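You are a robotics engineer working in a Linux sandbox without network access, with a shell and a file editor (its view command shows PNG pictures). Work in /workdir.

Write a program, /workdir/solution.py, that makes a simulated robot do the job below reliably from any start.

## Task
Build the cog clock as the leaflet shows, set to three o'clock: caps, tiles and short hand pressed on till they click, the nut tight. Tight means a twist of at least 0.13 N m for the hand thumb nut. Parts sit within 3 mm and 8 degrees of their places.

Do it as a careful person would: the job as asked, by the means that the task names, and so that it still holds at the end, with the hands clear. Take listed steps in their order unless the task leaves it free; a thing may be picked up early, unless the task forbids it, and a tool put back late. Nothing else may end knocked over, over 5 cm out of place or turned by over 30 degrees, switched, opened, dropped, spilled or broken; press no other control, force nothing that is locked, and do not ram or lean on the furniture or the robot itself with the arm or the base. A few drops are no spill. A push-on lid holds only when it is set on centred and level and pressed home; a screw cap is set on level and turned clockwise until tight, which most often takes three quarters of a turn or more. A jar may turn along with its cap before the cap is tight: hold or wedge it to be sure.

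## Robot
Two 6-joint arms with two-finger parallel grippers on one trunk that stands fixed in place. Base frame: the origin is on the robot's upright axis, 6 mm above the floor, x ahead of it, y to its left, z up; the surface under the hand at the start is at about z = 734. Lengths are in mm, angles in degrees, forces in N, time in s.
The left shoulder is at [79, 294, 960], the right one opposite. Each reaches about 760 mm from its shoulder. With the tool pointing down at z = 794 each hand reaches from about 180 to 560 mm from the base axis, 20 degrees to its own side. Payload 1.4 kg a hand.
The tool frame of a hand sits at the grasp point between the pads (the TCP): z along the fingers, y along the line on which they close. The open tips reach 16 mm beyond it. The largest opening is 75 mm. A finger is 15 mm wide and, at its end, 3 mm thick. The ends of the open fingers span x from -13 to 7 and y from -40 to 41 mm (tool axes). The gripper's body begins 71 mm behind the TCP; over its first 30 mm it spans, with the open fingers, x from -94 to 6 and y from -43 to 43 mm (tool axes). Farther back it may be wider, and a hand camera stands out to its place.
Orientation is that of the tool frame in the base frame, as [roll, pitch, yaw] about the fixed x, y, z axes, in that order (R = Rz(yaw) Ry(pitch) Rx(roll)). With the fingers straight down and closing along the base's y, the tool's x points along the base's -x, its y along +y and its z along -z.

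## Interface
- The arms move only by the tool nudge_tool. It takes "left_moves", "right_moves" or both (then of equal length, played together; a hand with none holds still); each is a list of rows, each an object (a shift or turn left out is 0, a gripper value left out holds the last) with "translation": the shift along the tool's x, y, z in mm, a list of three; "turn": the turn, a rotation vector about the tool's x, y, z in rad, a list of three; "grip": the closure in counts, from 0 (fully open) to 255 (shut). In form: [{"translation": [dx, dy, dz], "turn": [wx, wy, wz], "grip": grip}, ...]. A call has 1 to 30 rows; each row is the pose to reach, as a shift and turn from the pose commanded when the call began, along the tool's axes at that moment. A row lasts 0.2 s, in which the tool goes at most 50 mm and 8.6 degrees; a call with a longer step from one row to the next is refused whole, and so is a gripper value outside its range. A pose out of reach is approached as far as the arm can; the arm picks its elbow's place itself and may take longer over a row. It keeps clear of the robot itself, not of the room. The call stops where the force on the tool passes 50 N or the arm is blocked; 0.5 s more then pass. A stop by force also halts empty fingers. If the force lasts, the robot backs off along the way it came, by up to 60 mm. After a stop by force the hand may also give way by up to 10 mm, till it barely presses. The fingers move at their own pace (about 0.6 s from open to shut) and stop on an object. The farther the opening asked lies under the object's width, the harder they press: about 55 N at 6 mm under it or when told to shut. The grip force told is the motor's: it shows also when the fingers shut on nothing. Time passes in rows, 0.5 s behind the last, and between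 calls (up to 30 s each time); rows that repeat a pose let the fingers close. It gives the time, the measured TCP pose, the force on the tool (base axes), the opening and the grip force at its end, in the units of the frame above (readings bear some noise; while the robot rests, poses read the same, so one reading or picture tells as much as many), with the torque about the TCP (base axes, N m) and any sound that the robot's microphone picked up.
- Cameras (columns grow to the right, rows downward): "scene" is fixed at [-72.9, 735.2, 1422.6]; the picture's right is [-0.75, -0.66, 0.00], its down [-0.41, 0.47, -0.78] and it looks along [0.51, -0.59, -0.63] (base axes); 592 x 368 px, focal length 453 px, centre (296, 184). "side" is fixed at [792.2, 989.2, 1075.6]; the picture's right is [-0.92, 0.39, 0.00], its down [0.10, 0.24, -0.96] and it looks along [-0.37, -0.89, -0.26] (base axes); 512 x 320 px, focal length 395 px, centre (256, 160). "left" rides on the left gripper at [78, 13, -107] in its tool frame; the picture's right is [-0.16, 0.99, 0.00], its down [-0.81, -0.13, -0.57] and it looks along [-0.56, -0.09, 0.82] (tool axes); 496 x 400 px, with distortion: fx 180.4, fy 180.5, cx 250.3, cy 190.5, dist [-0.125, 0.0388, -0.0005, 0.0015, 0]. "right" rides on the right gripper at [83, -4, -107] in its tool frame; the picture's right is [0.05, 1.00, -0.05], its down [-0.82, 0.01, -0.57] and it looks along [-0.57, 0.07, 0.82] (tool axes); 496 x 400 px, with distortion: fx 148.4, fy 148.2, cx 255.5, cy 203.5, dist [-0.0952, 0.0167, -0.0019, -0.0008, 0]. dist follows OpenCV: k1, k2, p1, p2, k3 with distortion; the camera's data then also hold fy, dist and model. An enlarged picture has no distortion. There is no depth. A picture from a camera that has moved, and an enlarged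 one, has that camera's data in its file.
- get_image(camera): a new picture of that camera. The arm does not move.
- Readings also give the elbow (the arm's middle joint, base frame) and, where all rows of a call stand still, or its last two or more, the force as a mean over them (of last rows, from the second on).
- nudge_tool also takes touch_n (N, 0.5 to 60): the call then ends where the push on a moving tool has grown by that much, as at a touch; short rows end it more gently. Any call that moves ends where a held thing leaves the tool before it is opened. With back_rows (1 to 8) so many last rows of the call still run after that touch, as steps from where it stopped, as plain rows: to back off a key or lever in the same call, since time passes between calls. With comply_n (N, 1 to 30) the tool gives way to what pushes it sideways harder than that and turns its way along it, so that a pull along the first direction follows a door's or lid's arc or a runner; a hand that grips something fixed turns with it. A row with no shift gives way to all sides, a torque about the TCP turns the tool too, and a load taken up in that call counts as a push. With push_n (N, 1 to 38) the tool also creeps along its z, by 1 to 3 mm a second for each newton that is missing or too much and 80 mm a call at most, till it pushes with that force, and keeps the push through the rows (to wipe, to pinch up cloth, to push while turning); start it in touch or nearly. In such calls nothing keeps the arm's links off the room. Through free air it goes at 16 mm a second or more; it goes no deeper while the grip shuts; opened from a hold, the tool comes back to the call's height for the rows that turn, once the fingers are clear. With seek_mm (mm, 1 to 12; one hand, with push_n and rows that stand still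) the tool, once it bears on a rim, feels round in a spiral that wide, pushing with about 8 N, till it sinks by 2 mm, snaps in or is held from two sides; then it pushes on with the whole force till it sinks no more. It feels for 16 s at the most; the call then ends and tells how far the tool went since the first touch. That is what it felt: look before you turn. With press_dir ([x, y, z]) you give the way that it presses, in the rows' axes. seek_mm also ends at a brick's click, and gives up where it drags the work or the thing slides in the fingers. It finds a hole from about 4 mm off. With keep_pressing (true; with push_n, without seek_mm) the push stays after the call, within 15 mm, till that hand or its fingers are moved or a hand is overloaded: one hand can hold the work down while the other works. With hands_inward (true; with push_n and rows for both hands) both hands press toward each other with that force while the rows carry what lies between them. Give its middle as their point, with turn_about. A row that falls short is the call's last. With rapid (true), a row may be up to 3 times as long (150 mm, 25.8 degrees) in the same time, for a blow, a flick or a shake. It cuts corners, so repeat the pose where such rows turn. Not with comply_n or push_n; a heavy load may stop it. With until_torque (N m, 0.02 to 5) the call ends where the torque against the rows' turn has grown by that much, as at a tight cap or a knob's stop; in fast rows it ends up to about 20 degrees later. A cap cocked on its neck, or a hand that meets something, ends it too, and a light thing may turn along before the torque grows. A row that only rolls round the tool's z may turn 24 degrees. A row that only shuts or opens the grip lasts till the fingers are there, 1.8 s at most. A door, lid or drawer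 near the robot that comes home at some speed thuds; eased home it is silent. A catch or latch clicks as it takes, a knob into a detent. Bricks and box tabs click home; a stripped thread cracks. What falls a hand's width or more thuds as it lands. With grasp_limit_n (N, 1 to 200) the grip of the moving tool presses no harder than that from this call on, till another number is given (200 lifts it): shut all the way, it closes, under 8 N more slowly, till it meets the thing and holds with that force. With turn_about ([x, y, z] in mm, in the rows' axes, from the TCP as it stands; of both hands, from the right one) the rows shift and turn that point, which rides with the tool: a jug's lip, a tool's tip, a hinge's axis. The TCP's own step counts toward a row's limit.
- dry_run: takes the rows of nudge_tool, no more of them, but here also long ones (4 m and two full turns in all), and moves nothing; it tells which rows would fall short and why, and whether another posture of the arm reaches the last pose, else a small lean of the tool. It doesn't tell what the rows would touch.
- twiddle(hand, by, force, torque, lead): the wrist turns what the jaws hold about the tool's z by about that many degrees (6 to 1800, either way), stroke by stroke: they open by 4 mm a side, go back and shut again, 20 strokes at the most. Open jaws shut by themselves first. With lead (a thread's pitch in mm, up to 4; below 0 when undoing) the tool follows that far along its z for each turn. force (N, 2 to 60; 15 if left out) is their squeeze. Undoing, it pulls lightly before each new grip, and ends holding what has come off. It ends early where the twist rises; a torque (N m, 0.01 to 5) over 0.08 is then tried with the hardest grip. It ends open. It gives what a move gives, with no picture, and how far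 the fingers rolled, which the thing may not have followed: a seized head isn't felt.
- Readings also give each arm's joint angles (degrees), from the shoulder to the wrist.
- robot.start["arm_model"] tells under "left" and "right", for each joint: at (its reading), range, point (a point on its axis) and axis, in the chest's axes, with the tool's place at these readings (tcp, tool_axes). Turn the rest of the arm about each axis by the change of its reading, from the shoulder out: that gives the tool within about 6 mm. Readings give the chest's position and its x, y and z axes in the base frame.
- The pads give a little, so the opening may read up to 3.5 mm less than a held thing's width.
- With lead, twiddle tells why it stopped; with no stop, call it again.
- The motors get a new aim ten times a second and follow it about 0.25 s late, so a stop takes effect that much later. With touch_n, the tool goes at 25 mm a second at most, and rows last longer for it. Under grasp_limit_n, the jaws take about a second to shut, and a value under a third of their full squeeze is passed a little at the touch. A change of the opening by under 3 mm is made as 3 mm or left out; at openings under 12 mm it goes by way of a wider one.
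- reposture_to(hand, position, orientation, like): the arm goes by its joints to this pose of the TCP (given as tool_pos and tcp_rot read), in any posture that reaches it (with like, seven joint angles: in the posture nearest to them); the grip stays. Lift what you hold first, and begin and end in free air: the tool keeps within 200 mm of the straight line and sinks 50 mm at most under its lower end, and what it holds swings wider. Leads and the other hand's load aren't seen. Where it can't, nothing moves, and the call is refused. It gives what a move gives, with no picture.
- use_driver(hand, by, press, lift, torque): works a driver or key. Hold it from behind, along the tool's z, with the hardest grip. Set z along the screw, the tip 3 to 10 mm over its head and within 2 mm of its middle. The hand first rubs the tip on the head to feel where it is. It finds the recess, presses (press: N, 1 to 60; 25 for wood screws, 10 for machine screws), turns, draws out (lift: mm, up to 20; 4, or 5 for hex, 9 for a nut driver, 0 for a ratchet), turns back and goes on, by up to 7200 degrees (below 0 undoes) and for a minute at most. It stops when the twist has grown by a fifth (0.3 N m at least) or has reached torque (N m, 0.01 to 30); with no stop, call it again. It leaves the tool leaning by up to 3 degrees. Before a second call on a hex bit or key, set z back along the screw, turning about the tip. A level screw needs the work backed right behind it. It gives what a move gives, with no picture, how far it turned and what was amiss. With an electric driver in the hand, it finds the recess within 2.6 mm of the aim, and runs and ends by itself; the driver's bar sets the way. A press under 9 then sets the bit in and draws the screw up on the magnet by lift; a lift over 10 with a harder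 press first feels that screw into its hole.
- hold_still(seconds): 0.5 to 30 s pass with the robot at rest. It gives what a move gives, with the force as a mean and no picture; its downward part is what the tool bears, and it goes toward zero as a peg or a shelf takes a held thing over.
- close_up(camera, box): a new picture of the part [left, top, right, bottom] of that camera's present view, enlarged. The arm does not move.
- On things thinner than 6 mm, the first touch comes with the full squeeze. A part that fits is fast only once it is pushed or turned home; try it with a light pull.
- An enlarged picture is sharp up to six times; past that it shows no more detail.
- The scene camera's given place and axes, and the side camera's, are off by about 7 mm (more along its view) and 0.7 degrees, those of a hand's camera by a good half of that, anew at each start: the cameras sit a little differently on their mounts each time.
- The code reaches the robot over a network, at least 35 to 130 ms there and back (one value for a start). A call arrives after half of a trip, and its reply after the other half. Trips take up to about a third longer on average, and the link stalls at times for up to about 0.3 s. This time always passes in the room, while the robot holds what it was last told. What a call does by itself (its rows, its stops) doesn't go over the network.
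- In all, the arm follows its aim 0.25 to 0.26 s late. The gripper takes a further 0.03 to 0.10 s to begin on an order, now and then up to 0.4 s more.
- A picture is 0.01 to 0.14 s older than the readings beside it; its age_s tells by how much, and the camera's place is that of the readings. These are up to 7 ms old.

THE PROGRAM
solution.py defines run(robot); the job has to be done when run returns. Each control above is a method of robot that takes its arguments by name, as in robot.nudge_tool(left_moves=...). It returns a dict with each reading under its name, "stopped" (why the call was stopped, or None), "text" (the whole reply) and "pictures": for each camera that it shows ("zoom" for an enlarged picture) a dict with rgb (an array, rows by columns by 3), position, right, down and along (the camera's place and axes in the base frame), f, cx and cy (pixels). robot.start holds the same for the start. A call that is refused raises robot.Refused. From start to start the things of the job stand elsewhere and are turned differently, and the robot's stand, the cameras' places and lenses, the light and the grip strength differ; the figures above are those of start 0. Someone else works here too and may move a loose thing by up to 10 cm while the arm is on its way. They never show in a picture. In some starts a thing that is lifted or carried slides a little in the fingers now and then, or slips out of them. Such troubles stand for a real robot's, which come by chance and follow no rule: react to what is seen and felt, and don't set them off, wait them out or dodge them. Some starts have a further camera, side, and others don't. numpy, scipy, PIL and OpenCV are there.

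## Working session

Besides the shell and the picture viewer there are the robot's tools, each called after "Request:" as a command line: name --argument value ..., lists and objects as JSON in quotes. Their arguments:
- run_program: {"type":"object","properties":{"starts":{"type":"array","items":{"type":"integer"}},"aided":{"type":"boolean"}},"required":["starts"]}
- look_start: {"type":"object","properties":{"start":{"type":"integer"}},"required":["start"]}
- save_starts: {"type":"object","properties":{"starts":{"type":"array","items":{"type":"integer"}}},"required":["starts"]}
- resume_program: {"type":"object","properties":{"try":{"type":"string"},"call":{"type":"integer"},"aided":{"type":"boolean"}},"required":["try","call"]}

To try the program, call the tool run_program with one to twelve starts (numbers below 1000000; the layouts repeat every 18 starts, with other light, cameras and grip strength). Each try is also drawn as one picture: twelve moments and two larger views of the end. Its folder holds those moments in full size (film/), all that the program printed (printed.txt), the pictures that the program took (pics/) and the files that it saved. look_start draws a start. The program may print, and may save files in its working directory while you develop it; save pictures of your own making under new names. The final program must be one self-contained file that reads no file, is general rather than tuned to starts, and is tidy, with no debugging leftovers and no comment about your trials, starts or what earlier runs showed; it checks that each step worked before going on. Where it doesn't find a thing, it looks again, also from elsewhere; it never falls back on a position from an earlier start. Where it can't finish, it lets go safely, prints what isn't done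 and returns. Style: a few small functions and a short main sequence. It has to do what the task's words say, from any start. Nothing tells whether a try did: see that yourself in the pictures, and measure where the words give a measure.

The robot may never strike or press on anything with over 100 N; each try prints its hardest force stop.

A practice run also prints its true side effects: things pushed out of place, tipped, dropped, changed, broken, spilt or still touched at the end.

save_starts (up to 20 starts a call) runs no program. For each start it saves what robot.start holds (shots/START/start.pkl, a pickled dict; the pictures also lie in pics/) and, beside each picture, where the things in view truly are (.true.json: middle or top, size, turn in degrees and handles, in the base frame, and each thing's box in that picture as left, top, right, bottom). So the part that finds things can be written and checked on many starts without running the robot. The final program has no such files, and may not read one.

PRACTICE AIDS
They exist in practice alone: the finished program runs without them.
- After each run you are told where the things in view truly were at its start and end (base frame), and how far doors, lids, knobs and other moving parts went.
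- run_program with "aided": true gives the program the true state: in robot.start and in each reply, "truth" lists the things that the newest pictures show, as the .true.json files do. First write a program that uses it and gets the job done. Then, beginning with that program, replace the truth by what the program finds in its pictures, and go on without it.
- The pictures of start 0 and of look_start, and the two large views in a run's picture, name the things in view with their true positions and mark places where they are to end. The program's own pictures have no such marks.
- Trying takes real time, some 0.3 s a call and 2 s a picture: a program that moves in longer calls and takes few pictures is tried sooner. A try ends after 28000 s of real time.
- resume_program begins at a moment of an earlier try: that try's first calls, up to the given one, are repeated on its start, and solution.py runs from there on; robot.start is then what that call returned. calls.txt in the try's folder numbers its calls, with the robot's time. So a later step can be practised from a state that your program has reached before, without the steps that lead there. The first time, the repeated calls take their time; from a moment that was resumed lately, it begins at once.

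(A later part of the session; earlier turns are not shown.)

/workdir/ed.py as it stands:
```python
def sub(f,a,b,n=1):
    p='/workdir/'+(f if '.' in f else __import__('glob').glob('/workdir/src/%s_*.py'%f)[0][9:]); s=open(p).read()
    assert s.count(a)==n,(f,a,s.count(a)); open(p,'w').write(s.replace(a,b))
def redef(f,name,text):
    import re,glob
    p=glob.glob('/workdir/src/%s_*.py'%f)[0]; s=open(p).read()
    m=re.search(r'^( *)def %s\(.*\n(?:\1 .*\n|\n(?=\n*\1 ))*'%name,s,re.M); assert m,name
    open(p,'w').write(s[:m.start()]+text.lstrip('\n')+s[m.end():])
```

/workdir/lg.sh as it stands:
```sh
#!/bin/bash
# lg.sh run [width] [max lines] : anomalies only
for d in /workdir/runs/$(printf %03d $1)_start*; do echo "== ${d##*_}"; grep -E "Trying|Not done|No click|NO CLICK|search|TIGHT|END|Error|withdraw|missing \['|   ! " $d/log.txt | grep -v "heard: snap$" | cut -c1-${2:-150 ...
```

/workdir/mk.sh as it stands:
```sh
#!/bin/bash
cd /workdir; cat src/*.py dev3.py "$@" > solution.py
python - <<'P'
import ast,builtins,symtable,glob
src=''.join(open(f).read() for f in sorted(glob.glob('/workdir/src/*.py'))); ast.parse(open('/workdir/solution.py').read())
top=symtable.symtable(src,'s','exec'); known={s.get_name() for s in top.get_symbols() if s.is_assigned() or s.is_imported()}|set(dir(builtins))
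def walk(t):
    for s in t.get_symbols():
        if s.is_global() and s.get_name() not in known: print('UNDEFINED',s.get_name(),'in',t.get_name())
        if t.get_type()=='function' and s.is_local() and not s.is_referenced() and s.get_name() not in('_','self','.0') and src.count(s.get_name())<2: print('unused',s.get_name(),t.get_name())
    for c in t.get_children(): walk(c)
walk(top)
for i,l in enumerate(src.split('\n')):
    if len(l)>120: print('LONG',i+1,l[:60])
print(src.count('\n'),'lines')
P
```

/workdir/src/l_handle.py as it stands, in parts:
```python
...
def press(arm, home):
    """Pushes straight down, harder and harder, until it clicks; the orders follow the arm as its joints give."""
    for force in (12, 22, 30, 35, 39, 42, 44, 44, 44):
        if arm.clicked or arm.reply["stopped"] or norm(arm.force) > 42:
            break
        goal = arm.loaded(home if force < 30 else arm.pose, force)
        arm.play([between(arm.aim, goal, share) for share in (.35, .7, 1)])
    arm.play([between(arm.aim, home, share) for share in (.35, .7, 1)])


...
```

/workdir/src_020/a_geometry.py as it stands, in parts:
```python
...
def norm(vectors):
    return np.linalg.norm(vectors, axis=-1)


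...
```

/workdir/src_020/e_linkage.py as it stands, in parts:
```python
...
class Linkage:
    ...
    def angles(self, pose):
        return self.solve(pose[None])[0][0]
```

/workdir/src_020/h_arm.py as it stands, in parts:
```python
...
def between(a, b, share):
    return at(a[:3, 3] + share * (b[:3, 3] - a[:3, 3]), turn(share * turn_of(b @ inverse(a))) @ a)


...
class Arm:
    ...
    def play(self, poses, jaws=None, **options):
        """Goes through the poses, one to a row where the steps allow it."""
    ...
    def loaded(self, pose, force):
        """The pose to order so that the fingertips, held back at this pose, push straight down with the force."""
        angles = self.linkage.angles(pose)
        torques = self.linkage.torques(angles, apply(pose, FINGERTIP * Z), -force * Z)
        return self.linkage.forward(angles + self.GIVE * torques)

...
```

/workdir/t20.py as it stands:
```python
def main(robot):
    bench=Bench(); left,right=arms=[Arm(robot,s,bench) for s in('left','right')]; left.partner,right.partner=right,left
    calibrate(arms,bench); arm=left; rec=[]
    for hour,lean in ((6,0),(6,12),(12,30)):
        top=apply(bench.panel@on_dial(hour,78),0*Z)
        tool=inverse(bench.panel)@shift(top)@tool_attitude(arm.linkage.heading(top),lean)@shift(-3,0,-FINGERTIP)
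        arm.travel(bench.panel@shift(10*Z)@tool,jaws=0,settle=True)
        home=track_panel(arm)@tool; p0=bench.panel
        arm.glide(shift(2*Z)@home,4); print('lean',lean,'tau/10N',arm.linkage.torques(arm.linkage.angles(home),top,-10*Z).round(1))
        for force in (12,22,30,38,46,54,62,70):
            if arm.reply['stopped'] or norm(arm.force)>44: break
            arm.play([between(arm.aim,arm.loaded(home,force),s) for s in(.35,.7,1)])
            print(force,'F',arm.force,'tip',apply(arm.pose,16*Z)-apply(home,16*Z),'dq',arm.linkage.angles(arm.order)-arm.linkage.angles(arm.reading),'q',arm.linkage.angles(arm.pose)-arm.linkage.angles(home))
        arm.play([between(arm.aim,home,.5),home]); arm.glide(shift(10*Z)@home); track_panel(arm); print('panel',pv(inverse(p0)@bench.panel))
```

```bash
cd /workdir && python - <<'E'
from ed import *
sub('t20.py','for force in (12,22,30,38,46,54,62,70):','for force in (12,22,30,35,39,42,44,44,44):')
sub('t20.py','norm(arm.force)>44','norm(arm.force)>42')
sub('t20.py','arm.play([between(arm.aim,arm.loaded(home,force),s) for s in(.35,.7,1)])','goal=arm.loaded(home if force<30 else arm.pose,force); arm.play([between(arm.aim,goal,s) for s in(.35,.7,1)])')
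sub('t20.py',""",'dq',arm.linkage.angles(arm.order)-arm.linkage.angles(arm.reading),'q',""",""",'q',""")
sub('t20.py','((6,0),(6,12),(12,30))','((6,10),(12,30))')
E
./mk.sh t20.py
```

```text
1567 lines
```

Request:
run_program --starts '[1,9]'

```text
start 1: the program ran to its end; ended at 113 s after 70 calls; force stops 0; side effects: none; picture: runs/022_start1/film.png
truly, at the start (base frame, mm): copper cog wheel middle [555.0, 480.0, 750.0], turned 67.0 degrees; silver cog wheel middle [358.0, 378.0, 750.0], turned -29.0 degrees; teal cog wheel middle [702.0, 428.0, 740.0], turned 158.0 degrees; gold cog wheel middle [320.0, 505.0, 750.0], turned 158.0 degrees; red cog wheel middle [417.0, 476.0, 750.0], turned 46.0 degrees; blue cog wheel middle [483.0, 378.0, 750.0], turned 83.0 degrees; long clock hand middle [632.0, 18.0, 749.0], turned -45.0 degrees; arbor cap middle [471.0, 7.0, 750.0], turned -25.0 degrees; arbor cap middle [601.0, -196.0, 750.0], turned -141.0 degrees; arbor cap middle [477.0, -93.0, 750.0], turned 132.0 degrees; number twelve tile middle [404.0, -194.0, 749.0], turned -70.0 degrees; number three tile middle [371.0, -112.0, 749.0], turned -18.0 degrees; number six tile middle [526.0, -6.0, 749.0], turned 125.0 degrees; number nine tile middle [490.0, -159.0, 749.0], turned 141.0 degrees; short clock hand middle [336.0, -33.0, 738.0], turned -87.0 degrees; hand thumb nut middle [347.0, 122.0, 749.0], turned 161.0 degrees
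truly, at the end (base frame, mm): copper cog wheel middle [555.0, 480.0, 750.0], turned 67.0 degrees; silver cog wheel middle [358.0, 378.0, 750.0], turned -29.0 degrees; teal cog wheel middle [702.0, 428.0, 740.0], turned 158.0 degrees; gold cog wheel middle [320.0, 505.0, 750.0], turned 158.0 degrees; red cog wheel middle [417.0, 476.0, 750.0], turned 46.0 degrees; blue cog wheel middle [483.0, 378.0, 750.0], turned 83.0 degrees; long clock hand middle [632.0, 18.0, 749.0], turned -45.0 degrees; arbor cap middle [471.0, 7.0, 750.0], turned -25.0 degrees; arbor cap middle [601.0, -196.0, 750.0], turned -141.0 degrees; arbor cap middle [477.0, -93.0, 750.0], turned 132.0 degrees; number twelve tile middle [404.0, -194.0, 749.0], turned -70.0 degrees; number three tile middle [371.0, -112.0, 749.0], turned -18.0 degrees; number six tile middle [526.0, -6.0, 749.0], turned 125.0 degrees; number nine tile middle [490.0, -159.0, 749.0], turned 141.0 degrees; short clock hand middle [336.0, -33.0, 738.0], turned -87.0 degrees; hand thumb nut middle [347.0, 122.0, 749.0], turned 161.0 degrees

start 9: the program ran to its end; ended at 110 s after 71 calls; force stops 0; side effects: none; picture: runs/022_start9/film.png
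truly, at the start (base frame, mm): copper cog wheel middle [246.0, 302.0, 754.0], turned 107.0 degrees; silver cog wheel middle [468.0, 410.0, 756.0], turned -18.0 degrees; teal cog wheel middle [581.0, 270.0, 752.0], turned -52.0 degrees; gold cog wheel middle [314.0, 369.0, 756.0], turned 89.0 degrees; red cog wheel middle [400.0, 249.0, 756.0], turned 109.0 degrees; blue cog wheel middle [450.0, 324.0, 756.0], turned -69.0 degrees; long clock hand middle [595.0, -153.0, 754.0], turned 24.0 degrees; arbor cap middle [303.0, 43.0, 756.0], turned -107.0 degrees; arbor cap middle [365.0, -56.0, 756.0], turned 81.0 degrees; number twelve tile middle [400.0, -269.0, 755.0], turned -36.0 degrees; number three tile middle [292.0, -8.0, 755.0], turned -105.0 degrees; number six tile middle [427.0, -308.0, 751.0], turned 83.0 degrees; number nine tile middle [339.0, -269.0, 755.0], turned 104.0 degrees; short clock hand middle [458.0, -87.0, 755.0], turned 51.0 degrees; hand thumb nut middle [368.0, -135.0, 755.0], turned 143.0 degrees; clock panel middle [445.0, 74.0, 795.0], turned -85.0 degrees
truly, at the end (base frame, mm): copper cog wheel middle [246.0, 302.0, 754.0], turned 107.0 degrees; silver cog wheel middle [468.0, 410.0, 756.0], turned -18.0 degrees; teal cog wheel middle [581.0, 270.0, 752.0], turned -52.0 degrees; gold cog wheel middle [314.0, 369.0, 756.0], turned 89.0 degrees; red cog wheel middle [400.0, 249.0, 756.0], turned 109.0 degrees; blue cog wheel middle [450.0, 324.0, 756.0], turned -69.0 degrees; long clock hand middle [595.0, -153.0, 754.0], turned 24.0 degrees; arbor cap middle [508.0, -245.0, 756.0], turned 103.0 degrees; arbor cap middle [303.0, 43.0, 756.0], turned -107.0 degrees; arbor cap middle [365.0, -56.0, 756.0], turned 81.0 degrees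; number twelve tile middle [400.0, -269.0, 755.0], turned -36.0 degrees; number three tile middle [292.0, -8.0, 755.0], turned -105.0 degrees; number six tile middle [427.0, -308.0, 751.0], turned 83.0 degrees; number nine tile middle [339.0, -269.0, 755.0], turned 104.0 degrees; short clock hand middle [458.0, -87.0, 755.0], turned 51.0 degrees; hand thumb nut middle [368.0, -135.0, 755.0], turned 143.0 degrees
```

```bash
cd /workdir && cut -d' ' -f4- runs/022_start{1,9}/log.txt | sed 's/  */ /g' | cut -c1-110
```

```text
c47 p23 calibrated [493.7 166.1 773.5 -0. -0. -84.1] 0.926 [-0.8 -0. -0.2 0.2 -1.3 4. ] [-0.6 0.5 -0.3 -0. -1.
c51 p24 lean 10 tau/10N [ 0. 3.6 2.1 -0. -0. 0. ]
c52 p24 12 F [ 1.9 -0.1 10.9] tip [-4. 2.2 -1.7] q [ 0. 0. 0.4 0.3 0.2 -0.1]
c53 p24 22 F [ 1.6 -1.2 19.9] tip [-4.6 2.7 -2.7] q [-0. 0.1 0.6 0.2 0.2 0. ]
c54 p24 30 F [-1.4 0.5 26.6] tip [-10.3 3.4 -6.3] q [-0. 0.4 1. 0.5 -0.2 0. ]
c55 p24 35 F [ 1.8 -1.7 29.7] tip [-13.6 5.2 -10.8] q [-0.1 0.9 1.4 0.3 -0.4 -0. ]
c56 p24 39 F [ 3.8 -1.9 38.8] tip [-13.9 5.9 -11.8] q [-0.2 1. 1.5 0.2 -0.4 -0. ]
c57 p24 42 F [-3.7 1. 44.1] tip [-14.4 5.9 -12.6] q [-0.2 1.3 1.3 0.4 -0.4 0. ]
c60 p25 panel [-0.5 0.3 -0. 0. 0. 0.1]
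p26 lean 30 tau/10N [ 0. 5.1 3.1 0.9 0. -0. ]
p26 12 F [-0.3 0.5 13.2] tip [-3.6 0.9 -1.4] q [-0. -0. 0.1 0.8 -0.1 0.1]
p26 22 F [-4.3 0.9 25.8] tip [-5.4 0.6 -4.1] q [ 0.1 0.2 0.3 0.7 -0.1 0.1]
p26 30 F [-2.9 0.6 28.4] tip [-10.9 1.4 -12. ] q [ 0.1 0.8 0.7 0.8 -0.2 0.1]
p26 35 F [-2.7 0.4 42.3] tip [-12.3 1.4 -15. ] q [ 0.1 0.9 1.2 0.3 -0.1 0.1]
p27 panel [-0.2 0.1 0. 0. -0. 0.1]
p27 END real 120 s, in calls 112, cpu 9 rss 160 panel moved [-0. 1. 0.1]
c47 p23 calibrated [428.4 80.5 781. 0. 0. -84.3] 0.959 [-0.3 0. -0.2 2.8 0.8 -4.5] [ 0.4 0.2 -0.4 1.4 -0.9 2.6
c51 p24 lean 10 tau/10N [ 0. 3.5 2.1 -0. -0. 0. ]
c52 p24 12 F [ 3.1 -1.6 11.1] tip [-2.3 3. -0.8] q [-0.1 0. 0.2 0.5 0.1 -0.3]
c53 p24 22 F [-2.1 1.1 20. ] tip [-2.8 3.7 -2.2] q [-0.1 0.4 -0. 0.8 0.1 -0.3]
c54 p24 30 F [ 0.6 -0.6 28.5] tip [-4.9 5.5 -4.7] q [-0. 0.7 0.1 0.9 0.2 -0.3]
c55 p24 35 F [-0.8 -0.1 30.7] tip [-6.7 6.9 -8.2] q [-0.1 1.3 0.1 1.1 0.2 -0.3]
c56 p24 39 F [ 2.8 -2.3 39.5] tip [-7.1 7.1 -9.4] q [-0.1 1.5 0.2 0.9 0.2 -0.3]
c57 p24 42 F [ 4. -2.3 44.6] tip [ -7.4 7.8 -10. ] q [-0.1 1.5 0.2 0.9 0.1 -0.3]
c60 p25 panel [-0.5 0.1 -0. -0. -0. 0. ]
p26 lean 30 tau/10N [ 0. 4.7 3. 0.9 0. -0. ]
p26 12 F [-4.8 2. 14.7] tip [-3.7 1.3 -1.6] q [ 0.1 -0. 0.2 0.7 0. -0. ]
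p26 22 F [-5.6 1.9 26.2] tip [-4.7 1.9 -4. ] q [ 0. 0.2 0.3 0.6 0. -0. ]
p26 30 F [-4.2 0.1 28.9] tip [ -9.9 4.8 -11.8] q [-0. 1. 0.4 1.3 -0. -0. ]
p26 35 F [-8.9 3.4 38.7] tip [-10.7 5.7 -14. ] q [-0.1 1.2 0.5 1.1 0. -0. ]
p26 39 F [-8. 3.4 47.4] tip [-11.4 6. -15.3] q [-0. 1.2 0.8 0.8 0.2 0. ]
p27 panel [-0.9 0.9 0. 0. -0. 0.1]
p27 END real 119 s, in calls 110, cpu 9 rss 162 panel moved [-0.3 0.6 0.1]
```

```bash
cd /workdir && python - <<'E'
from ed import *
sub('l','(12, 22, 30, 35, 39, 42, 44, 44, 44)','(12, 22, 29, 33, 36, 39, 42, 44, 44)')
sub('l','norm(arm.force) > 42','norm(arm.force) > 40')
E
./mk.sh
```

```text
1567 lines
```

Request:
run_program --starts '[2,8,14,5,11,4,10,12,13,15,16,17]'

```text
start 2: the program ran to its end; ended at 994 s after 761 calls; force stops 0; side effects: none; picture: runs/023_start2/film.png
truly, at the start (base frame, mm): copper cog wheel middle [353.0, 133.0, 746.0], turned -133.0 degrees; silver cog wheel middle [484.0, 184.0, 748.0], turned -42.0 degrees; teal cog wheel middle [669.0, 233.0, 748.0], turned 143.0 degrees; gold cog wheel middle [404.0, 323.0, 748.0], turned 48.0 degrees; red cog wheel middle [503.0, 276.0, 748.0], turned -160.0 degrees; blue cog wheel middle [581.0, 226.0, 748.0], turned -72.0 degrees; long clock hand middle [677.0, -288.0, 746.0], turned -104.0 degrees; arbor cap middle [449.0, -298.0, 747.0], turned 0.0 degrees; arbor cap middle [381.0, -110.0, 747.0], turned 69.0 degrees; number twelve tile middle [398.0, -287.0, 747.0], turned 51.0 degrees; number three tile middle [556.0, -414.0, 736.0], turned 116.0 degrees; number six tile middle [387.0, -161.0, 747.0], turned -32.0 degrees; number nine tile middle [385.0, -39.0, 747.0], turned 145.0 degrees; short clock hand middle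 [513.0, -244.0, 746.0], turned 91.0 degrees; hand thumb nut middle [508.0, -309.0, 747.0], turned 172.0 degrees; clock panel middle [545.0, -24.0, 787.0], turned -86.0 degrees
truly, at the end (base frame, mm): copper cog wheel middle [543.0, 18.0, 776.0], turned -59.0 degrees; silver cog wheel middle [540.0, -66.0, 776.0], turned -75.0 degrees; teal cog wheel middle [470.0, -21.0, 776.0], turned 106.0 degrees; gold cog wheel middle [566.0, -25.0, 788.0], turned 16.0 degrees; red cog wheel middle [495.0, 20.0, 788.0], turned 171.0 degrees; blue cog wheel middle [491.0, -63.0, 788.0], turned -105.0 degrees; long clock hand middle [551.0, -26.0, 819.0], turned -6.0 degrees; arbor cap middle [492.0, -64.0, 799.0], turned 22.0 degrees; arbor cap middle [495.0, 20.0, 799.0], turned -61.0 degrees; arbor cap middle [566.0, -25.0, 799.0], turned 61.0 degrees; number twelve tile middle [612.0, -27.0, 774.0], turned -93.0 degrees; number three tile middle [514.0, -117.0, 774.0], turned -92.0 degrees; number six tile middle [423.0, -19.0, 774.0], turned -92.0 degrees; number nine tile middle [521.0, 72.0, 774.0], turned -92.0 degrees; short clock hand middle [517.0, -44.0, 812.0], turned -92.0 degrees; hand thumb nut middle [518.0, -23.0, 829.0], turned -102.0 degrees

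start 8: the program ran to its end; ended at 997 s after 721 calls; force stops 0; side effects: none; picture: runs/023_start8/film.png
truly, at the start (base frame, mm): copper cog wheel middle [344.0, 132.0, 744.0], turned 7.0 degrees; silver cog wheel middle [574.0, 438.0, 748.0], turned 150.0 degrees; teal cog wheel middle [644.0, 266.0, 748.0], turned 64.0 degrees; gold cog wheel middle [502.0, 250.0, 748.0], turned -104.0 degrees; red cog wheel middle [382.0, 319.0, 748.0], turned -104.0 degrees; blue cog wheel middle [588.0, 371.0, 748.0], turned 142.0 degrees; long clock hand middle [677.0, -134.0, 749.0], turned -167.0 degrees; arbor cap middle [509.0, -288.0, 748.0], turned 136.0 degrees; arbor cap middle [642.0, -235.0, 748.0], turned 170.0 degrees; arbor cap middle [390.0, -55.0, 748.0], turned -114.0 degrees; number twelve tile middle [443.0, -252.0, 747.0], turned 114.0 degrees; number three tile middle [551.0, -111.0, 747.0], turned 116.0 degrees; number six tile middle [598.0, -308.0, 741.0], turned 9.0 degrees; number nine tile middle [509.0, -146.0, 747.0], turned -6.0 degrees; short clock hand middle [379.0, -148.0, 747.0], turned 151.0 degrees; hand thumb nut middle [490.0, -203.0, 747.0], turned -37.0 degrees
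truly, at the end (base frame, mm): copper cog wheel middle [560.0, 117.0, 776.0], turned 61.0 degrees; silver cog wheel middle [527.0, 40.0, 776.0], turned 79.0 degrees; teal cog wheel middle [477.0, 107.0, 776.0], turned 9.0 degrees; gold cog wheel middle [566.0, 69.0, 789.0], turned -159.0 degrees; red cog wheel middle [516.0, 136.0, 789.0], turned -159.0 degrees; blue cog wheel middle [483.0, 59.0, 789.0], turned 73.0 degrees; long clock hand middle [551.0, 72.0, 819.0], turned -29.0 degrees; arbor cap middle [483.0, 59.0, 800.0], turned 142.0 degrees; arbor cap middle [516.0, 136.0, 800.0], turned -180.0 degrees; arbor cap middle [566.0, 69.0, 800.0], turned -120.0 degrees; number twelve tile middle [609.0, 50.0, 775.0], turned -114.0 degrees; number three tile middle [484.0, 1.0, 775.0], turned -114.0 degrees; number six tile middle [434.0, 126.0, 775.0], turned -113.0 degrees; number nine tile middle [559.0, 175.0, 775.0], turned -113.0 degrees; short clock hand middle [513.0, 69.0, 813.0], turned -113.0 degrees; hand thumb nut middle [522.0, 88.0, 832.0], turned -132.0 degrees

start 14: the program ran to its end; ended at 1119 s after 816 calls; force stops 0; side effects: none; picture: runs/023_start14/film.png
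truly, at the start (base frame, mm): copper cog wheel middle [516.0, 353.0, 765.0], turned -136.0 degrees; silver cog wheel middle [411.0, 388.0, 765.0], turned -19.0 degrees; teal cog wheel middle [705.0, 320.0, 761.0], turned -27.0 degrees; gold cog wheel middle [643.0, 397.0, 765.0], turned 110.0 degrees; red cog wheel middle [407.0, 295.0, 765.0], turned 173.0 degrees; blue cog wheel middle [532.0, 450.0, 765.0], turned 79.0 degrees; long clock hand middle [685.0, -57.0, 763.0], turned 44.0 degrees; arbor cap middle [499.0, -91.0, 765.0], turned -91.0 degrees; arbor cap middle [603.0, -123.0, 765.0], turned -154.0 degrees; arbor cap middle [364.0, -180.0, 755.0], turned -99.0 degrees; number twelve tile middle [429.0, -233.0, 764.0], turned -166.0 degrees; number three tile middle [435.0, -80.0, 764.0], turned -28.0 degrees; number six tile middle [419.0, -170.0, 764.0], turned -95.0 degrees; number nine tile middle [360.0, -244.0, 754.0], turned 99.0 degrees; short clock hand middle [364.0, -122.0, 764.0], turned 172.0 degrees; hand thumb nut middle [545.0, -67.0, 764.0], turned -179.0 degrees
truly, at the end (base frame, mm): copper cog wheel middle [576.0, 161.0, 794.0], turned -178.0 degrees; silver cog wheel middle [545.0, 82.0, 794.0], turned -75.0 degrees; teal cog wheel middle [491.0, 148.0, 794.0], turned -69.0 degrees; gold cog wheel middle [584.0, 113.0, 807.0], turned 63.0 degrees; red cog wheel middle [530.0, 179.0, 807.0], turned 141.0 degrees; blue cog wheel middle [500.0, 100.0, 807.0], turned 16.0 degrees; long clock hand middle [569.0, 115.0, 837.0], turned -26.0 degrees; arbor cap middle [530.0, 179.0, 818.0], turned -79.0 degrees; arbor cap middle [584.0, 113.0, 818.0], turned -150.0 degrees; arbor cap middle [499.0, 100.0, 818.0], turned -69.0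 degrees; number twelve tile middle [628.0, 96.0, 792.0], turned -111.0 degrees; number three tile middle [503.0, 40.0, 792.0], turned -111.0 degrees; number six tile middle [448.0, 165.0, 792.0], turned -111.0 degrees; number nine tile middle [573.0, 221.0, 792.0], turned -111.0 degrees; short clock hand middle [530.0, 110.0, 831.0], turned -111.0 degrees; hand thumb nut middle [538.0, 130.0, 850.0], turned 138.0 degrees

start 5: the program ran to its end; ended at 1065 s after 714 calls; force stops 0; side effects: none; picture: runs/023_start5/film.png
truly, at the start (base frame, mm): copper cog wheel middle [253.0, 161.0, 760.0], turned 84.0 degrees; silver cog wheel middle [457.0, 330.0, 764.0], turned -25.0 degrees; teal cog wheel middle [615.0, 230.0, 753.0], turned -37.0 degrees; gold cog wheel middle [265.0, 232.0, 761.0], turned -6.0 degrees; red cog wheel middle [318.0, 299.0, 764.0], turned -94.0 degrees; blue cog wheel middle [439.0, 215.0, 764.0], turned -19.0 degrees; long clock hand middle [555.0, -276.0, 759.0], turned 6.0 degrees; arbor cap middle [303.0, -324.0, 764.0], turned -131.0 degrees; arbor cap middle [255.0, -162.0, 764.0], turned -170.0 degrees; arbor cap middle [345.0, -339.0, 764.0], turned -2.0 degrees; number twelve tile middle [218.0, -358.0, 756.0], turned 109.0 degrees; number three tile middle [307.0, -249.0, 763.0], turned 180.0 degrees; number six tile middle [263.0, -210.0, 763.0], turned 95.0 degrees; number nine tile middle [336.0, -279.0, 763.0], turned 174.0 degrees; short clock hand middle [352.0, -166.0, 763.0], turned -5.0 degrees; hand thumb nut middle [254.0, -289.0, 763.0], turned -8.0 degrees
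truly, at the end (base frame, mm): copper cog wheel middle [434.0, 22.0, 791.0], turned -170.0 degrees; silver cog wheel middle [423.0, -57.0, 791.0], turned -71.0 degrees; teal cog wheel middle [359.0, -9.0, 791.0], turned -69.0 degrees; gold cog wheel middle [451.0, -21.0, 803.0], turned -68.0 degrees; red cog wheel middle [388.0, 28.0, 803.0], turned -150.0 degrees; blue cog wheel middle [377.0, -51.0, 803.0], turned -49.0 degrees; long clock hand middle [437.0, -20.0, 834.0], turned -10.0 degrees; arbor cap middle [377.0, -51.0, 814.0], turned -95.0 degrees; arbor cap middle [451.0, -21.0, 814.0], turned 166.0 degrees; arbor cap middle [388.0, 28.0, 814.0], turned 39.0 degrees; number twelve tile middle [496.0, -27.0, 790.0], turned -98.0 degrees; number three tile middle [393.0, -105.0, 790.0], turned -98.0 degrees; number six tile middle [315.0, -3.0, 790.0], turned -98.0 degrees; number nine tile middle [417.0, 76.0, 790.0], turned -97.0 degrees; short clock hand middle [403.0, -35.0, 826.0], turned -98.0 degrees; hand thumb nut middle [405.0, -15.0, 843.0], turned -40.0 degrees

start 11: the program ran to its end; ended at 899 s after 643 calls; force stops 0; side effects: none; picture: runs/023_start11/film.png
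truly, at the start (base frame, mm): copper cog wheel middle [564.0, 444.0, 753.0], turned 103.0 degrees; silver cog wheel middle [492.0, 387.0, 753.0], turned -83.0 degrees; teal cog wheel middle [350.0, 289.0, 753.0], turned -80.0 degrees; gold cog wheel middle [394.0, 490.0, 749.0], turned -44.0 degrees; red cog wheel middle [336.0, 208.0, 748.0], turned -40.0 degrees; blue cog wheel middle [606.0, 334.0, 753.0], turned 82.0 degrees; long clock hand middle [630.0, 0.0, 751.0], turned -127.0 degrees; arbor cap middle [487.0, -78.0, 753.0], turned 45.0 degrees; arbor cap middle [382.0, -118.0, 742.0], turned -136.0 degrees; arbor cap middle [385.0, 90.0, 753.0], turned -126.0 degrees; number twelve tile middle [464.0, -97.0, 752.0], turned 142.0 degrees; number three tile middle [538.0, -59.0, 752.0], turned 65.0 degrees; number six tile middle [474.0, -260.0, 741.0], turned 174.0 degrees; number nine tile middle [401.0, -264.0, 741.0], turned 99.0 degrees; short clock hand middle [584.0, -237.0, 741.0], turned 177.0 degrees; clock panel middle [537.0, 134.0, 793.0], turned -83.0 degrees
truly, at the end (base frame, mm): copper cog wheel middle [564.0, 164.0, 781.0], turned 43.0 degrees; silver cog wheel middle [523.0, 90.0, 781.0], turned -149.0 degrees; teal cog wheel middle [480.0, 162.0, 781.0], turned -131.0 degrees; gold cog wheel middle [564.0, 115.0, 794.0], turned -173.0 degrees; red cog wheel middle [522.0, 187.0, 794.0], turned -107.0 degrees; blue cog wheel middle [481.0, 114.0, 794.0], turned 13.0 degrees; long clock hand middle [551.0, 121.0, 823.0], turned -31.0 degrees; arbor cap middle [522.0, 187.0, 805.0], turned 34.0 degrees; arbor cap middle [481.0, 114.0, 805.0], turned 162.0 degrees; arbor cap middle [565.0, 115.0, 805.0], turned -154.0 degrees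; number twelve tile middle [605.0, 92.0, 780.0], turned -120.0 degrees; number three tile middle [476.0, 56.0, 780.0], turned -119.0 degrees; number six tile middle [440.0, 186.0, 780.0], turned -120.0 degrees; number nine tile middle [569.0, 222.0, 780.0], turned -120.0 degrees; short clock hand middle [512.0, 120.0, 818.0], turned -120.0 degrees; hand thumb nut middle [522.0, 139.0, 838.0], turned -143.0 degrees

start 4: the program ran to its end; ended at 1039 s after 710 calls; force stops 0; side effects: none; picture: runs/023_start4/film.png
truly, at the start (base frame, mm): copper cog wheel middle [284.0, 198.0, 759.0], turned -7.0 degrees; silver cog wheel middle [461.0, 314.0, 760.0], turned -56.0 degrees; teal cog wheel middle [576.0, 400.0, 757.0], turned -21.0 degrees; gold cog wheel middle [431.0, 240.0, 760.0], turned 98.0 degrees; red cog wheel middle [433.0, 421.0, 756.0], turned 88.0 degrees; blue cog wheel middle [534.0, 305.0, 760.0], turned 34.0 degrees; long clock hand middle [507.0, -265.0, 758.0], turned -23.0 degrees; arbor cap middle [382.0, -219.0, 759.0], turned 50.0 degrees; arbor cap middle [267.0, -160.0, 759.0], turned -123.0 degrees; arbor cap middle [272.0, 47.0, 759.0], turned -126.0 degrees; number twelve tile middle [286.0, 87.0, 759.0], turned -51.0 degrees; number three tile middle [284.0, -268.0, 759.0], turned 143.0 degrees; number six tile middle [414.0, -332.0, 748.0], turned 80.0 degrees; number nine tile middle [354.0, -102.0, 759.0], turned 109.0 degrees; short clock hand middle [317.0, -314.0, 758.0], turned -80.0 degrees; hand thumb nut middle [257.0, -223.0, 759.0], turned 139.0 degrees
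truly, at the end (base frame, mm): copper cog wheel middle [460.0, 89.0, 788.0], turned 41.0 degrees; silver cog wheel middle [449.0, 5.0, 788.0], turned -96.0 degrees; teal cog wheel middle [382.0, 56.0, 788.0], turned -103.0 degrees; gold cog wheel middle [479.0, 44.0, 801.0], turned 72.0 degrees; red cog wheel middle [412.0, 95.0, 801.0], turned -1.0 degrees; blue cog wheel middle [401.0, 11.0, 801.0], turned -13.0 degrees; long clock hand middle [465.0, 46.0, 834.0], turned -8.0 degrees; arbor cap middle [412.0, 95.0, 813.0], turned 80.0 degrees; arbor cap middle [401.0, 11.0, 813.0], turned -107.0 degrees; arbor cap middle [480.0, 44.0, 813.0], turned -100.0 degrees; number twelve tile middle [526.0, 38.0, 786.0], turned -97.0 degrees; number three tile middle [419.0, -46.0, 786.0], turned -98.0 degrees; number six tile middle [335.0, 62.0, 786.0], turned -98.0 degrees; number nine tile middle [443.0, 146.0, 786.0], turned -97.0 degrees; short clock hand middle [428.0, 28.0, 825.0], turned -97.0 degrees; hand thumb nut middle [431.0, 50.0, 843.0], turned -177.0 degrees

start 10: the program ran to its end; ended at 974 s after 668 calls; force stops 2, the hardest at 57 N; side effects: none; picture: runs/023_start10/film.png
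truly, at the start (base frame, mm): copper cog wheel middle [267.0, 153.0, 762.0], turned -8.0 degrees; silver cog wheel middle [331.0, 320.0, 766.0], turned 178.0 degrees; teal cog wheel middle [389.0, 267.0, 766.0], turned 89.0 degrees; gold cog wheel middle [432.0, 329.0, 766.0], turned -73.0 degrees; red cog wheel middle [506.0, 198.0, 766.0], turned 105.0 degrees; blue cog wheel middle [523.0, 336.0, 766.0], turned -96.0 degrees; long clock hand middle [597.0, -213.0, 754.0], turned -99.0 degrees; arbor cap middle [232.0, -203.0, 755.0], turned -140.0 degrees; arbor cap middle [237.0, -129.0, 755.0], turned 106.0 degrees; arbor cap middle [320.0, -377.0, 755.0], turned 142.0 degrees; number twelve tile middle [253.0, -234.0, 765.0], turned 25.0 degrees; number three tile middle [305.0, -302.0, 765.0], turned 152.0 degrees; number six tile middle [449.0, -179.0, 765.0], turned 169.0 degrees; number nine tile middle [268.0, -321.0, 765.0], turned -75.0 degrees; short clock hand middle [339.0, -234.0, 765.0], turned 164.0 degrees; hand thumb nut middle [481.0, -326.0, 765.0], turned -65.0 degrees
truly, at the end (base frame, mm): copper cog wheel middle [466.0, -18.0, 793.0], turned -42.0 degrees; silver cog wheel middle [385.0, -28.0, 793.0], turned 61.0 degrees; teal cog wheel middle [417.0, 47.0, 793.0], turned -28.0 degrees; gold cog wheel middle [428.0, -46.0, 806.0], turned 169.0 degrees; red cog wheel middle [461.0, 29.0, 806.0], turned 6.0 degrees; blue cog wheel middle [380.0, 19.0, 806.0], turned 132.0 degrees; long clock hand middle [427.0, -32.0, 833.0], turned -84.0 degrees; arbor cap middle [461.0, 29.0, 817.0], turned -85.0 degrees; arbor cap middle [429.0, -46.0, 817.0], turned 155.0 degrees; arbor cap middle [380.0, 19.0, 817.0], turned 178.0 degrees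; number twelve tile middle [434.0, -91.0, 792.0], turned -172.0 degrees; number three tile middle [332.0, -10.0, 792.0], turned -173.0 degrees; number six tile middle [412.0, 92.0, 792.0], turned -173.0 degrees; number nine tile middle [515.0, 11.0, 792.0], turned -173.0 degrees; short clock hand middle [403.0, -2.0, 829.0], turned -173.0 degrees; hand thumb nut middle [423.0, 1.0, 848.0], turned -178.0 degrees

start 12: the program ran to its end; ended at 1051 s after 733 calls; force stops 0; side effects: none; picture: runs/023_start12/film.png
truly, at the start (base frame, mm): copper cog wheel middle [406.0, 201.0, 752.0], turned -10.0 degrees; silver cog wheel middle [542.0, 182.0, 752.0], turned -118.0 degrees; teal cog wheel middle [456.0, 295.0, 752.0], turned 85.0 degrees; gold cog wheel middle [458.0, 375.0, 752.0], turned 73.0 degrees; red cog wheel middle [545.0, 358.0, 752.0], turned -124.0 degrees; blue cog wheel middle [328.0, 232.0, 752.0], turned 159.0 degrees; long clock hand middle [505.0, -175.0, 750.0], turned -82.0 degrees; arbor cap middle [247.0, -304.0, 741.0], turned -86.0 degrees; arbor cap middle [298.0, -242.0, 751.0], turned 139.0 degrees; arbor cap middle [367.0, -300.0, 751.0], turned 31.0 degrees; number twelve tile middle [290.0, -153.0, 751.0], turned -47.0 degrees; number three tile middle [286.0, -321.0, 751.0], turned 68.0 degrees; number six tile middle [336.0, -199.0, 751.0], turned 46.0 degrees; number nine tile middle [299.0, -4.0, 751.0], turned -14.0 degrees; short clock hand middle [420.0, -191.0, 750.0], turned 102.0 degrees; hand thumb nut middle [421.0, -272.0, 751.0], turned -123.0 degrees
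truly, at the end (base frame, mm): copper cog wheel middle [481.0, 66.0, 780.0], turned -32.0 degrees; silver cog wheel middle [469.0, -17.0, 780.0], turned -164.0 degrees; teal cog wheel middle [403.0, 35.0, 780.0], turned 45.0 degrees; gold cog wheel middle [499.0, 21.0, 793.0], turned 22.0 degrees; red cog wheel middle [434.0, 73.0, 793.0], turned -170.0 degrees; blue cog wheel middle [421.0, -10.0, 793.0], turned 135.0 degrees; long clock hand middle [484.0, 19.0, 825.0], turned -15.0 degrees; arbor cap middle [499.0, 21.0, 804.0], turned 11.0 degrees; arbor cap middle [421.0, -10.0, 804.0], turned 131.0 degrees; arbor cap middle [433.0, 73.0, 804.0], turned 70.0 degrees; number twelve tile middle [545.0, 14.0, 778.0], turned -98.0 degrees; number three tile middle [437.0, -66.0, 778.0], turned -98.0 degrees; number six tile middle [357.0, 42.0, 778.0], turned -98.0 degrees; number nine tile middle [465.0, 122.0, 778.0], turned -98.0 degrees; short clock hand middle [448.0, 7.0, 816.0], turned -98.0 degrees; hand thumb nut middle [451.0, 28.0, 834.0], turned -8.0 degrees

start 13: the program ran to its end; ended at 984 s after 726 calls; force stops 0; side effects: none; picture: runs/023_start13/film.png
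truly, at the start (base frame, mm): copper cog wheel middle [287.0, 448.0, 751.0], turned 33.0 degrees; silver cog wheel middle [531.0, 463.0, 751.0], turned 126.0 degrees; teal cog wheel middle [453.0, 384.0, 751.0], turned 20.0 degrees; gold cog wheel middle [528.0, 394.0, 751.0], turned -102.0 degrees; red cog wheel middle [324.0, 351.0, 751.0], turned -16.0 degrees; blue cog wheel middle [471.0, 512.0, 751.0], turned 63.0 degrees; long clock hand middle [615.0, -81.0, 749.0], turned -107.0 degrees; arbor cap middle [502.0, -122.0, 751.0], turned 169.0 degrees; arbor cap middle [434.0, -189.0, 751.0], turned -107.0 degrees; arbor cap middle [333.0, -78.0, 751.0], turned 168.0 degrees; number twelve tile middle [339.0, -181.0, 750.0], turned 61.0 degrees; number three tile middle [372.0, -258.0, 740.0], turned -176.0 degrees; number six tile middle [287.0, 159.0, 740.0], turned -4.0 degrees; number nine tile middle [397.0, -34.0, 750.0], turned -103.0 degrees; short clock hand middle [493.0, -44.0, 750.0], turned -154.0 degrees; hand thumb nut middle [393.0, -71.0, 750.0], turned 125.0 degrees
truly, at the end (base frame, mm): copper cog wheel middle [477.0, 226.0, 779.0], turned -30.0 degrees; silver cog wheel middle [483.0, 144.0, 779.0], turned 89.0 degrees; teal cog wheel middle [409.0, 179.0, 779.0], turned -19.0 degrees; gold cog wheel middle [504.0, 186.0, 791.0], turned -127.0 degrees; red cog wheel middle [429.0, 222.0, 791.0], turned -37.0 degrees; blue cog wheel middle [436.0, 140.0, 791.0], turned 10.0 degrees; long clock hand middle [490.0, 185.0, 823.0], turned 3.0 degrees; arbor cap middle [504.0, 187.0, 802.0], turned -120.0 degrees; arbor cap middle [436.0, 140.0, 802.0], turned -70.0 degrees; arbor cap middle [430.0, 222.0, 802.0], turned -146.0 degrees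; number twelve tile middle [550.0, 190.0, 777.0], turned -85.0 degrees; number three tile middle [464.0, 90.0, 777.0], turned -86.0 degrees; number six tile middle [364.0, 176.0, 777.0], turned -85.0 degrees; number nine tile middle [449.0, 276.0, 777.0], turned -85.0 degrees; short clock hand middle [458.0, 162.0, 815.0], turned -86.0 degrees; hand thumb nut middle [457.0, 183.0, 831.0], turned -41.0 degrees

start 15: the program ran to its end; ended at 917 s after 671 calls; force stops 0; side effects: none; picture: runs/023_start15/film.png
truly, at the start (base frame, mm): copper cog wheel middle [355.0, 182.0, 754.0], turned 15.0 degrees; silver cog wheel middle [595.0, 427.0, 756.0], turned -59.0 degrees; teal cog wheel middle [530.0, 249.0, 756.0], turned -71.0 degrees; gold cog wheel middle [628.0, 326.0, 756.0], turned -127.0 degrees; red cog wheel middle [391.0, 403.0, 756.0], turned 114.0 degrees; blue cog wheel middle [474.0, 388.0, 756.0], turned 14.0 degrees; long clock hand middle [586.0, -322.0, 754.0], turned -44.0 degrees; arbor cap middle [345.0, 62.0, 745.0], turned 84.0 degrees; number twelve tile middle [396.0, -58.0, 755.0], turned -69.0 degrees; number three tile middle [374.0, -286.0, 755.0], turned -3.0 degrees; number six tile middle [373.0, -197.0, 755.0], turned -135.0 degrees; number nine tile middle [414.0, -277.0, 755.0], turned -96.0 degrees; short clock hand middle [455.0, -214.0, 755.0], turned 52.0 degrees; hand thumb nut middle [371.0, -140.0, 755.0], turned -10.0 degrees; clock panel middle [529.0, 66.0, 795.0], turned -91.0 degrees; clock board middle [514.0, 66.0, 745.0], turned -91.0 degrees
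truly, at the end (base frame, mm): copper cog wheel middle [508.0, 109.0, 784.0], turned 95.0 degrees; silver cog wheel middle [498.0, 28.0, 784.0], turned -96.0 degrees; teal cog wheel middle [433.0, 77.0, 784.0], turned -90.0 degrees; gold cog wheel middle [526.0, 66.0, 796.0], turned -161.0 degrees; red cog wheel middle [461.0, 115.0, 796.0], turned 49.0 degrees; blue cog wheel middle [451.0, 34.0, 796.0], turned -35.0 degrees; long clock hand middle [586.0, -322.0, 754.0], turned -44.0 degrees; arbor cap middle [461.0, 115.0, 807.0], turned -96.0 degrees; arbor cap middle [526.0, 66.0, 807.0], turned 54.0 degrees; arbor cap middle [451.0, 34.0, 807.0], turned 158.0 degrees; number twelve tile middle [543.0, 285.0, 755.0], turned -90.0 degrees; number three tile middle [468.0, -20.0, 782.0], turned -97.0 degrees; number six tile middle [388.0, 83.0, 782.0], turned -97.0 degrees; number nine tile middle [491.0, 163.0, 782.0], turned -97.0 degrees; short clock hand middle [456.0, -214.0, 755.0], turned 52.0 degrees; hand thumb nut middle [372.0, -140.0, 755.0], turned -10.0 degrees

start 16: the program ran to its end; ended at 1030 s after 778 calls; force stops 0; side effects: none; picture: runs/023_start16/film.png
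truly, at the start (base frame, mm): copper cog wheel middle [320.0, 219.0, 752.0], turned -25.0 degrees; silver cog wheel middle [536.0, 275.0, 752.0], turned 146.0 degrees; teal cog wheel middle [666.0, 394.0, 741.0], turned 127.0 degrees; gold cog wheel middle [289.0, 403.0, 751.0], turned -168.0 degrees; red cog wheel middle [302.0, 145.0, 752.0], turned 176.0 degrees; blue cog wheel middle [423.0, 362.0, 752.0], turned -76.0 degrees; long clock hand middle [606.0, -103.0, 750.0], turned 64.0 degrees; arbor cap middle [485.0, -176.0, 751.0], turned -154.0 degrees; arbor cap middle [310.0, -143.0, 751.0], turned -100.0 degrees; arbor cap middle [305.0, -48.0, 751.0], turned 1.0 degrees; number twelve tile middle [343.0, -338.0, 740.0], turned -61.0 degrees; number three tile middle [448.0, -114.0, 751.0], turned -109.0 degrees; number six tile middle [289.0, 27.0, 747.0], turned -35.0 degrees; number nine tile middle [421.0, -288.0, 751.0], turned -117.0 degrees; short clock hand middle [303.0, -209.0, 750.0], turned 100.0 degrees; hand thumb nut middle [374.0, -199.0, 751.0], turned -4.0 degrees
truly, at the end (base frame, mm): copper cog wheel middle [481.0, 107.0, 780.0], turned -33.0 degrees; silver cog wheel middle [477.0, 22.0, 780.0], turned 113.0 degrees; teal cog wheel middle [405.0, 68.0, 780.0], turned 81.0 degrees; gold cog wheel middle [504.0, 63.0, 793.0], turned 70.0 degrees; red cog wheel middle [432.0, 109.0, 793.0], turned 177.0 degrees; blue cog wheel middle [428.0, 24.0, 793.0], turned -128.0 degrees; long clock hand middle [489.0, 64.0, 826.0], turned -3.0 degrees; arbor cap middle [432.0, 109.0, 805.0], turned -124.0 degrees; arbor cap middle [428.0, 24.0, 805.0], turned -77.0 degrees; arbor cap middle [503.0, 63.0, 805.0], turned 30.0 degrees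; number twelve tile middle [551.0, 61.0, 779.0], turned -93.0 degrees; number three tile middle [450.0, -31.0, 779.0], turned -93.0 degrees; number six tile middle [358.0, 70.0, 779.0], turned -93.0 degrees; number nine tile middle [459.0, 162.0, 779.0], turned -92.0 degrees; short clock hand middle [453.0, 44.0, 817.0], turned -93.0 degrees; hand thumb nut middle [454.0, 66.0, 835.0], turned 102.0 degrees

start 17: the program ran to its end; ended at 1036 s after 732 calls; force stops 0; side effects: none; picture: runs/023_start17/film.png
truly, at the start (base frame, mm): copper cog wheel middle [407.0, 493.0, 755.0], turned -49.0 degrees; silver cog wheel middle [490.0, 409.0, 755.0], turned 37.0 degrees; teal cog wheel middle [678.0, 177.0, 744.0], turned -84.0 degrees; gold cog wheel middle [313.0, 172.0, 750.0], turned -172.0 degrees; red cog wheel middle [315.0, 442.0, 755.0], turned 92.0 degrees; blue cog wheel middle [348.0, 310.0, 755.0], turned 95.0 degrees; long clock hand middle [636.0, -12.0, 753.0], turned -54.0 degrees; arbor cap middle [349.0, -92.0, 743.0], turned 90.0 degrees; number twelve tile middle [454.0, -134.0, 754.0], turned 107.0 degrees; number three tile middle [425.0, 18.0, 754.0], turned -145.0 degrees; number six tile middle [406.0, -156.0, 754.0], turned -98.0 degrees; number nine tile middle [386.0, -75.0, 754.0], turned -37.0 degrees; short clock hand middle [503.0, -33.0, 753.0], turned -146.0 degrees; hand thumb nut middle [397.0, -203.0, 754.0], turned -71.0 degrees; clock panel middle [503.0, 163.0, 792.0], turned -83.0 degrees; clock board middle [489.0, 162.0, 744.0], turned -83.0 degrees
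truly, at the end (base frame, mm): copper cog wheel middle [511.0, 206.0, 782.0], turned -90.0 degrees; silver cog wheel middle [520.0, 126.0, 782.0], turned -5.0 degrees; teal cog wheel middle [446.0, 159.0, 782.0], turned -94.0 degrees; gold cog wheel middle [538.0, 169.0, 794.0], turned -137.0 degrees; red cog wheel middle [465.0, 201.0, 794.0], turned 49.0 degrees; blue cog wheel middle [474.0, 122.0, 794.0], turned 66.0 degrees; long clock hand middle [524.0, 167.0, 824.0], turned 5.0 degrees; arbor cap middle [538.0, 169.0, 804.0], turned 125.0 degrees; arbor cap middle [474.0, 122.0, 804.0], turned 84.0 degrees; arbor cap middle [465.0, 201.0, 804.0], turned -107.0 degrees; number twelve tile middle [582.0, 174.0, 780.0], turned -84.0 degrees; number three tile middle [502.0, 74.0, 780.0], turned -84.0 degrees; number six tile middle [402.0, 154.0, 780.0], turned -84.0 degrees; number nine tile middle [482.0, 254.0, 780.0], turned -84.0 degrees; short clock hand middle [494.0, 144.0, 816.0], turned -85.0 degrees; hand thumb nut middle [492.0, 164.0, 833.0], turned -163.0 degrees
```

```bash
cd /workdir && ./lg.sh 23 170 9
```

```text
== start10
 232 c158 p97  search copper cog [266.8 148.5 762.1]
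 412 c288 p154 Trying again: the cap at 8 is not in the fingers.
 412 c288 p154  search cap at 8 [ 229.5 -209.2  767.5]
 430 c297 p157    ! nudge_tool stopped in row 1 (right hand): the force on the tool passed its limit at 56 N (the readings are from after the stop); the commanded pose is
 433 c300 p157 Trying again: the cap at 8 is not in the fingers.
 433 c300 p157  search cap at 8 [ 234.2 -202.   767.3]
 446 c309 p160    ! nudge_tool stopped in row 1 (right hand): the force on the tool passed its limit at 57 N (the readings are from after the stop); the commanded pose is
   ... 11 more
 968 c667 p272 Not done: the nut could not be screwed down. The nut is not tight; still to be put on: nothing.
 974 c668 p272 END real 1551 s, in calls 1265, cpu 126 rss 190 panel moved [-12.6  -3.9  -4.2]
== start11
 688 c498 p221  search long hand [428.4 -17.7 745.5]
 884 c638 p259 Trying again: the nut binds before it is down.
 890 c640 p260 Trying again: the panel is not to be made out.
 893 c642 p261 Trying again: the panel is not to be made out.
 893 c642 p261 Not done: the nut could not be screwed down. The nut is not tight; still to be put on: nothing.
 899 c643 p261 END real 1394 s, in calls 1120, cpu 118 rss 191 panel moved [-5.3 -5.8  2. ]
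== start12
 217 c156 p107  search silver cog [537.1 178.8 749.8]
1046 c732 p294 TIGHT 79 base 6 sd 1.7 -1 0 -6 0 -4 -2 0 4 -3 0 18 33 panel [-10.1   1.   -4.8]
1051 c733 p294 END real 1796 s, in calls 1503, cpu 122 rss 191 panel moved [-10.3   1.8  -4.4]
== start13
 980 c725 p265 TIGHT 93 base 5 sd 2.3 8 7 10 10 10 12 17 12 10 5 38 31 panel [-1.6  0.6 -0.6]
 984 c726 p265 END real 1792 s, in calls 1534, cpu 109 rss 191 panel moved [-0.1 -0.5 -1. ]
== start14
 151 c115 p80 surveyed [-378. -162.  377.  143.] missing ['teal cog']
 151 c115 p80  search teal cog None
 217 c154 p109  search teal cog [697.6 342.2 768.1]
 226 c159 p112  search teal cog [692.3 336.5 765.5]
 922 c666 p293 Trying again: the nut binds before it is down.
 993 c721 p301 Trying again: the nut binds before it is down.
1113 c815 p312 TIGHT 33 base 9 sd 12.0 8 7 9 13 -5 -9 -3 -2 -6 -1 0 65 panel [ -5.    1.2 -21.1]
1119 c816 p312 END real 1796 s, in calls 1474, cpu 150 rss 190 panel moved [ -3.5   0.6 -21.3]
== start15
 562 c404 p193   press [14, 20, 23, 35, 45] NO CLICK
 584 c422 p198   press [14, 14, 14, 24, 34, 46] NO CLICK
 585 c425 p200 Trying again: the tile XII does not sit squarely on its pin.
 585 c425 p200  search tile XII [600.2  66.6 782.7]
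 624 c455 p212   press [14, 19, 24, 35, 47] NO CLICK
 649 c476 p217   press [13, 14, 14, 27, 38, 42] NO CLICK
 654 c482 p221 Trying again: the tile XII does not sit squarely on its pin.
   ... 13 more
 905 c666 p279 Not done: the tile XII could not be put on. The nut is not tight; still to be put on: tile XII, short hand, long hand, nut.
 917 c671 p279 END real 1673 s, in calls 1420, cpu 116 rss 191 panel moved [ -4.  -26.7  -3.1]
== start16
 153 c119 p84 surveyed [-370. -157.  372.  145.] missing ['gold cog']
 289 c228 p136  search gold cog None
1025 c777 p311 TIGHT 79 base 7 sd 2.5 -3 -1 3 0 3 -1 2 -4 1 4 18 30 panel [-10.8   2.   -4.3]
1030 c778 p311 END real 1683 s, in calls 1370, cpu 146 rss 191 panel moved [-9.9  1.6 -3.5]
== start17
 161 c113 p77  search teal cog [690.1 151.5 750.2]
 196 c138 p90  search silver cog [489.8 402.8 761. ]
1031 c731 p279 TIGHT 67 base 6 sd 1.7 0 6 -2 3 2 5 24 17 6 18 28 37 panel [-1.4 -2.2 -0.6]
1036 c732 p279 END real 1766 s, in calls 1481, cpu 116 rss 191 panel moved [-0.4 -0.4 -0.5]
== start2
 230 c164 p97  search copper cog [359.8 138.4 745.9]
 434 c324 p168 Trying again: the cap at 12 does not sit right in the fingers.
 828 c628 p262 Trying again: the nut binds before it is down.
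 989 c760 p278 TIGHT 42 base 12 sd 6.8 2 7 9 8 9 5 5 -2 0 0 18 33 panel [ -4.3 -18.1  -6.6]
 994 c761 p278 END real 1737 s, in calls 1446, cpu 123 rss 191 panel moved [ -4.5 -17.8  -6.3]
== start4
 165 c110 p75 surveyed [-364. -160.  364.  148.] missing ['teal cog', 'red cog', 'tile III']
 165 c110 p75  search teal cog None
 674 c456 p236  search short hand [ 315.4 -292.5  754.5]
1034 c709 p295 TIGHT 68 base 6 sd 2.4 3 -3 -1 0 -2 -4 2 4 2 -3 24 36 panel [-5.5 -0.2 -1.5]
1038 c710 p295 END real 1747 s, in calls 1413, cpu 148 rss 192 panel moved [-4.8 -0.6 -1.6]
== start5
 174 c110 p73 surveyed [-359. -154.  358.  142.] missing ['tile XII']
 534 c371 p187  search tile XII None
 560 c386 p192  search tile XII [ 277.  -119.2  771. ]
 700 c470 p223 Trying again: the long hand does not sit right in the fingers.
 712 c476 p224  search long hand [ 408.8 -250.9  766.8]
1060 c713 p271 TIGHT 74 base 5 sd 2.3 1 1 3 -2 -2 -2 12 14 4 12 24 31 panel [-1.2 -1.8 -2.7]
1065 c714 p271 END real 1796 s, in calls 1524, cpu 119 rss 190 panel moved [-2.3 -3.3 -2.5]
== start8
 155 c120 p85 surveyed [-377. -156.  380.  144.] missing ['tile VI', 'long hand']
 474 c358 p185  search tile VI None
 519 c381 p195  search tile VI [402.7 -37.9 754.1]
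 698 c504 p242  search long hand None
 722 c525 p259  search long hand [ 699.3 -140.6  738.6]
 731 c530 p262  search long hand [ 705.6 -138.   741.9]
 991 c720 p301 TIGHT 48 base 12 sd 7.9 2 4 6 -3 -3 4 4 24 17 2 23 33 panel [-7.   0.6  1.1]
 997 c721 p301 END real 1663 s, in calls 1348, cpu 151 rss 191 panel moved [-6.7  2.5  0.8]
```

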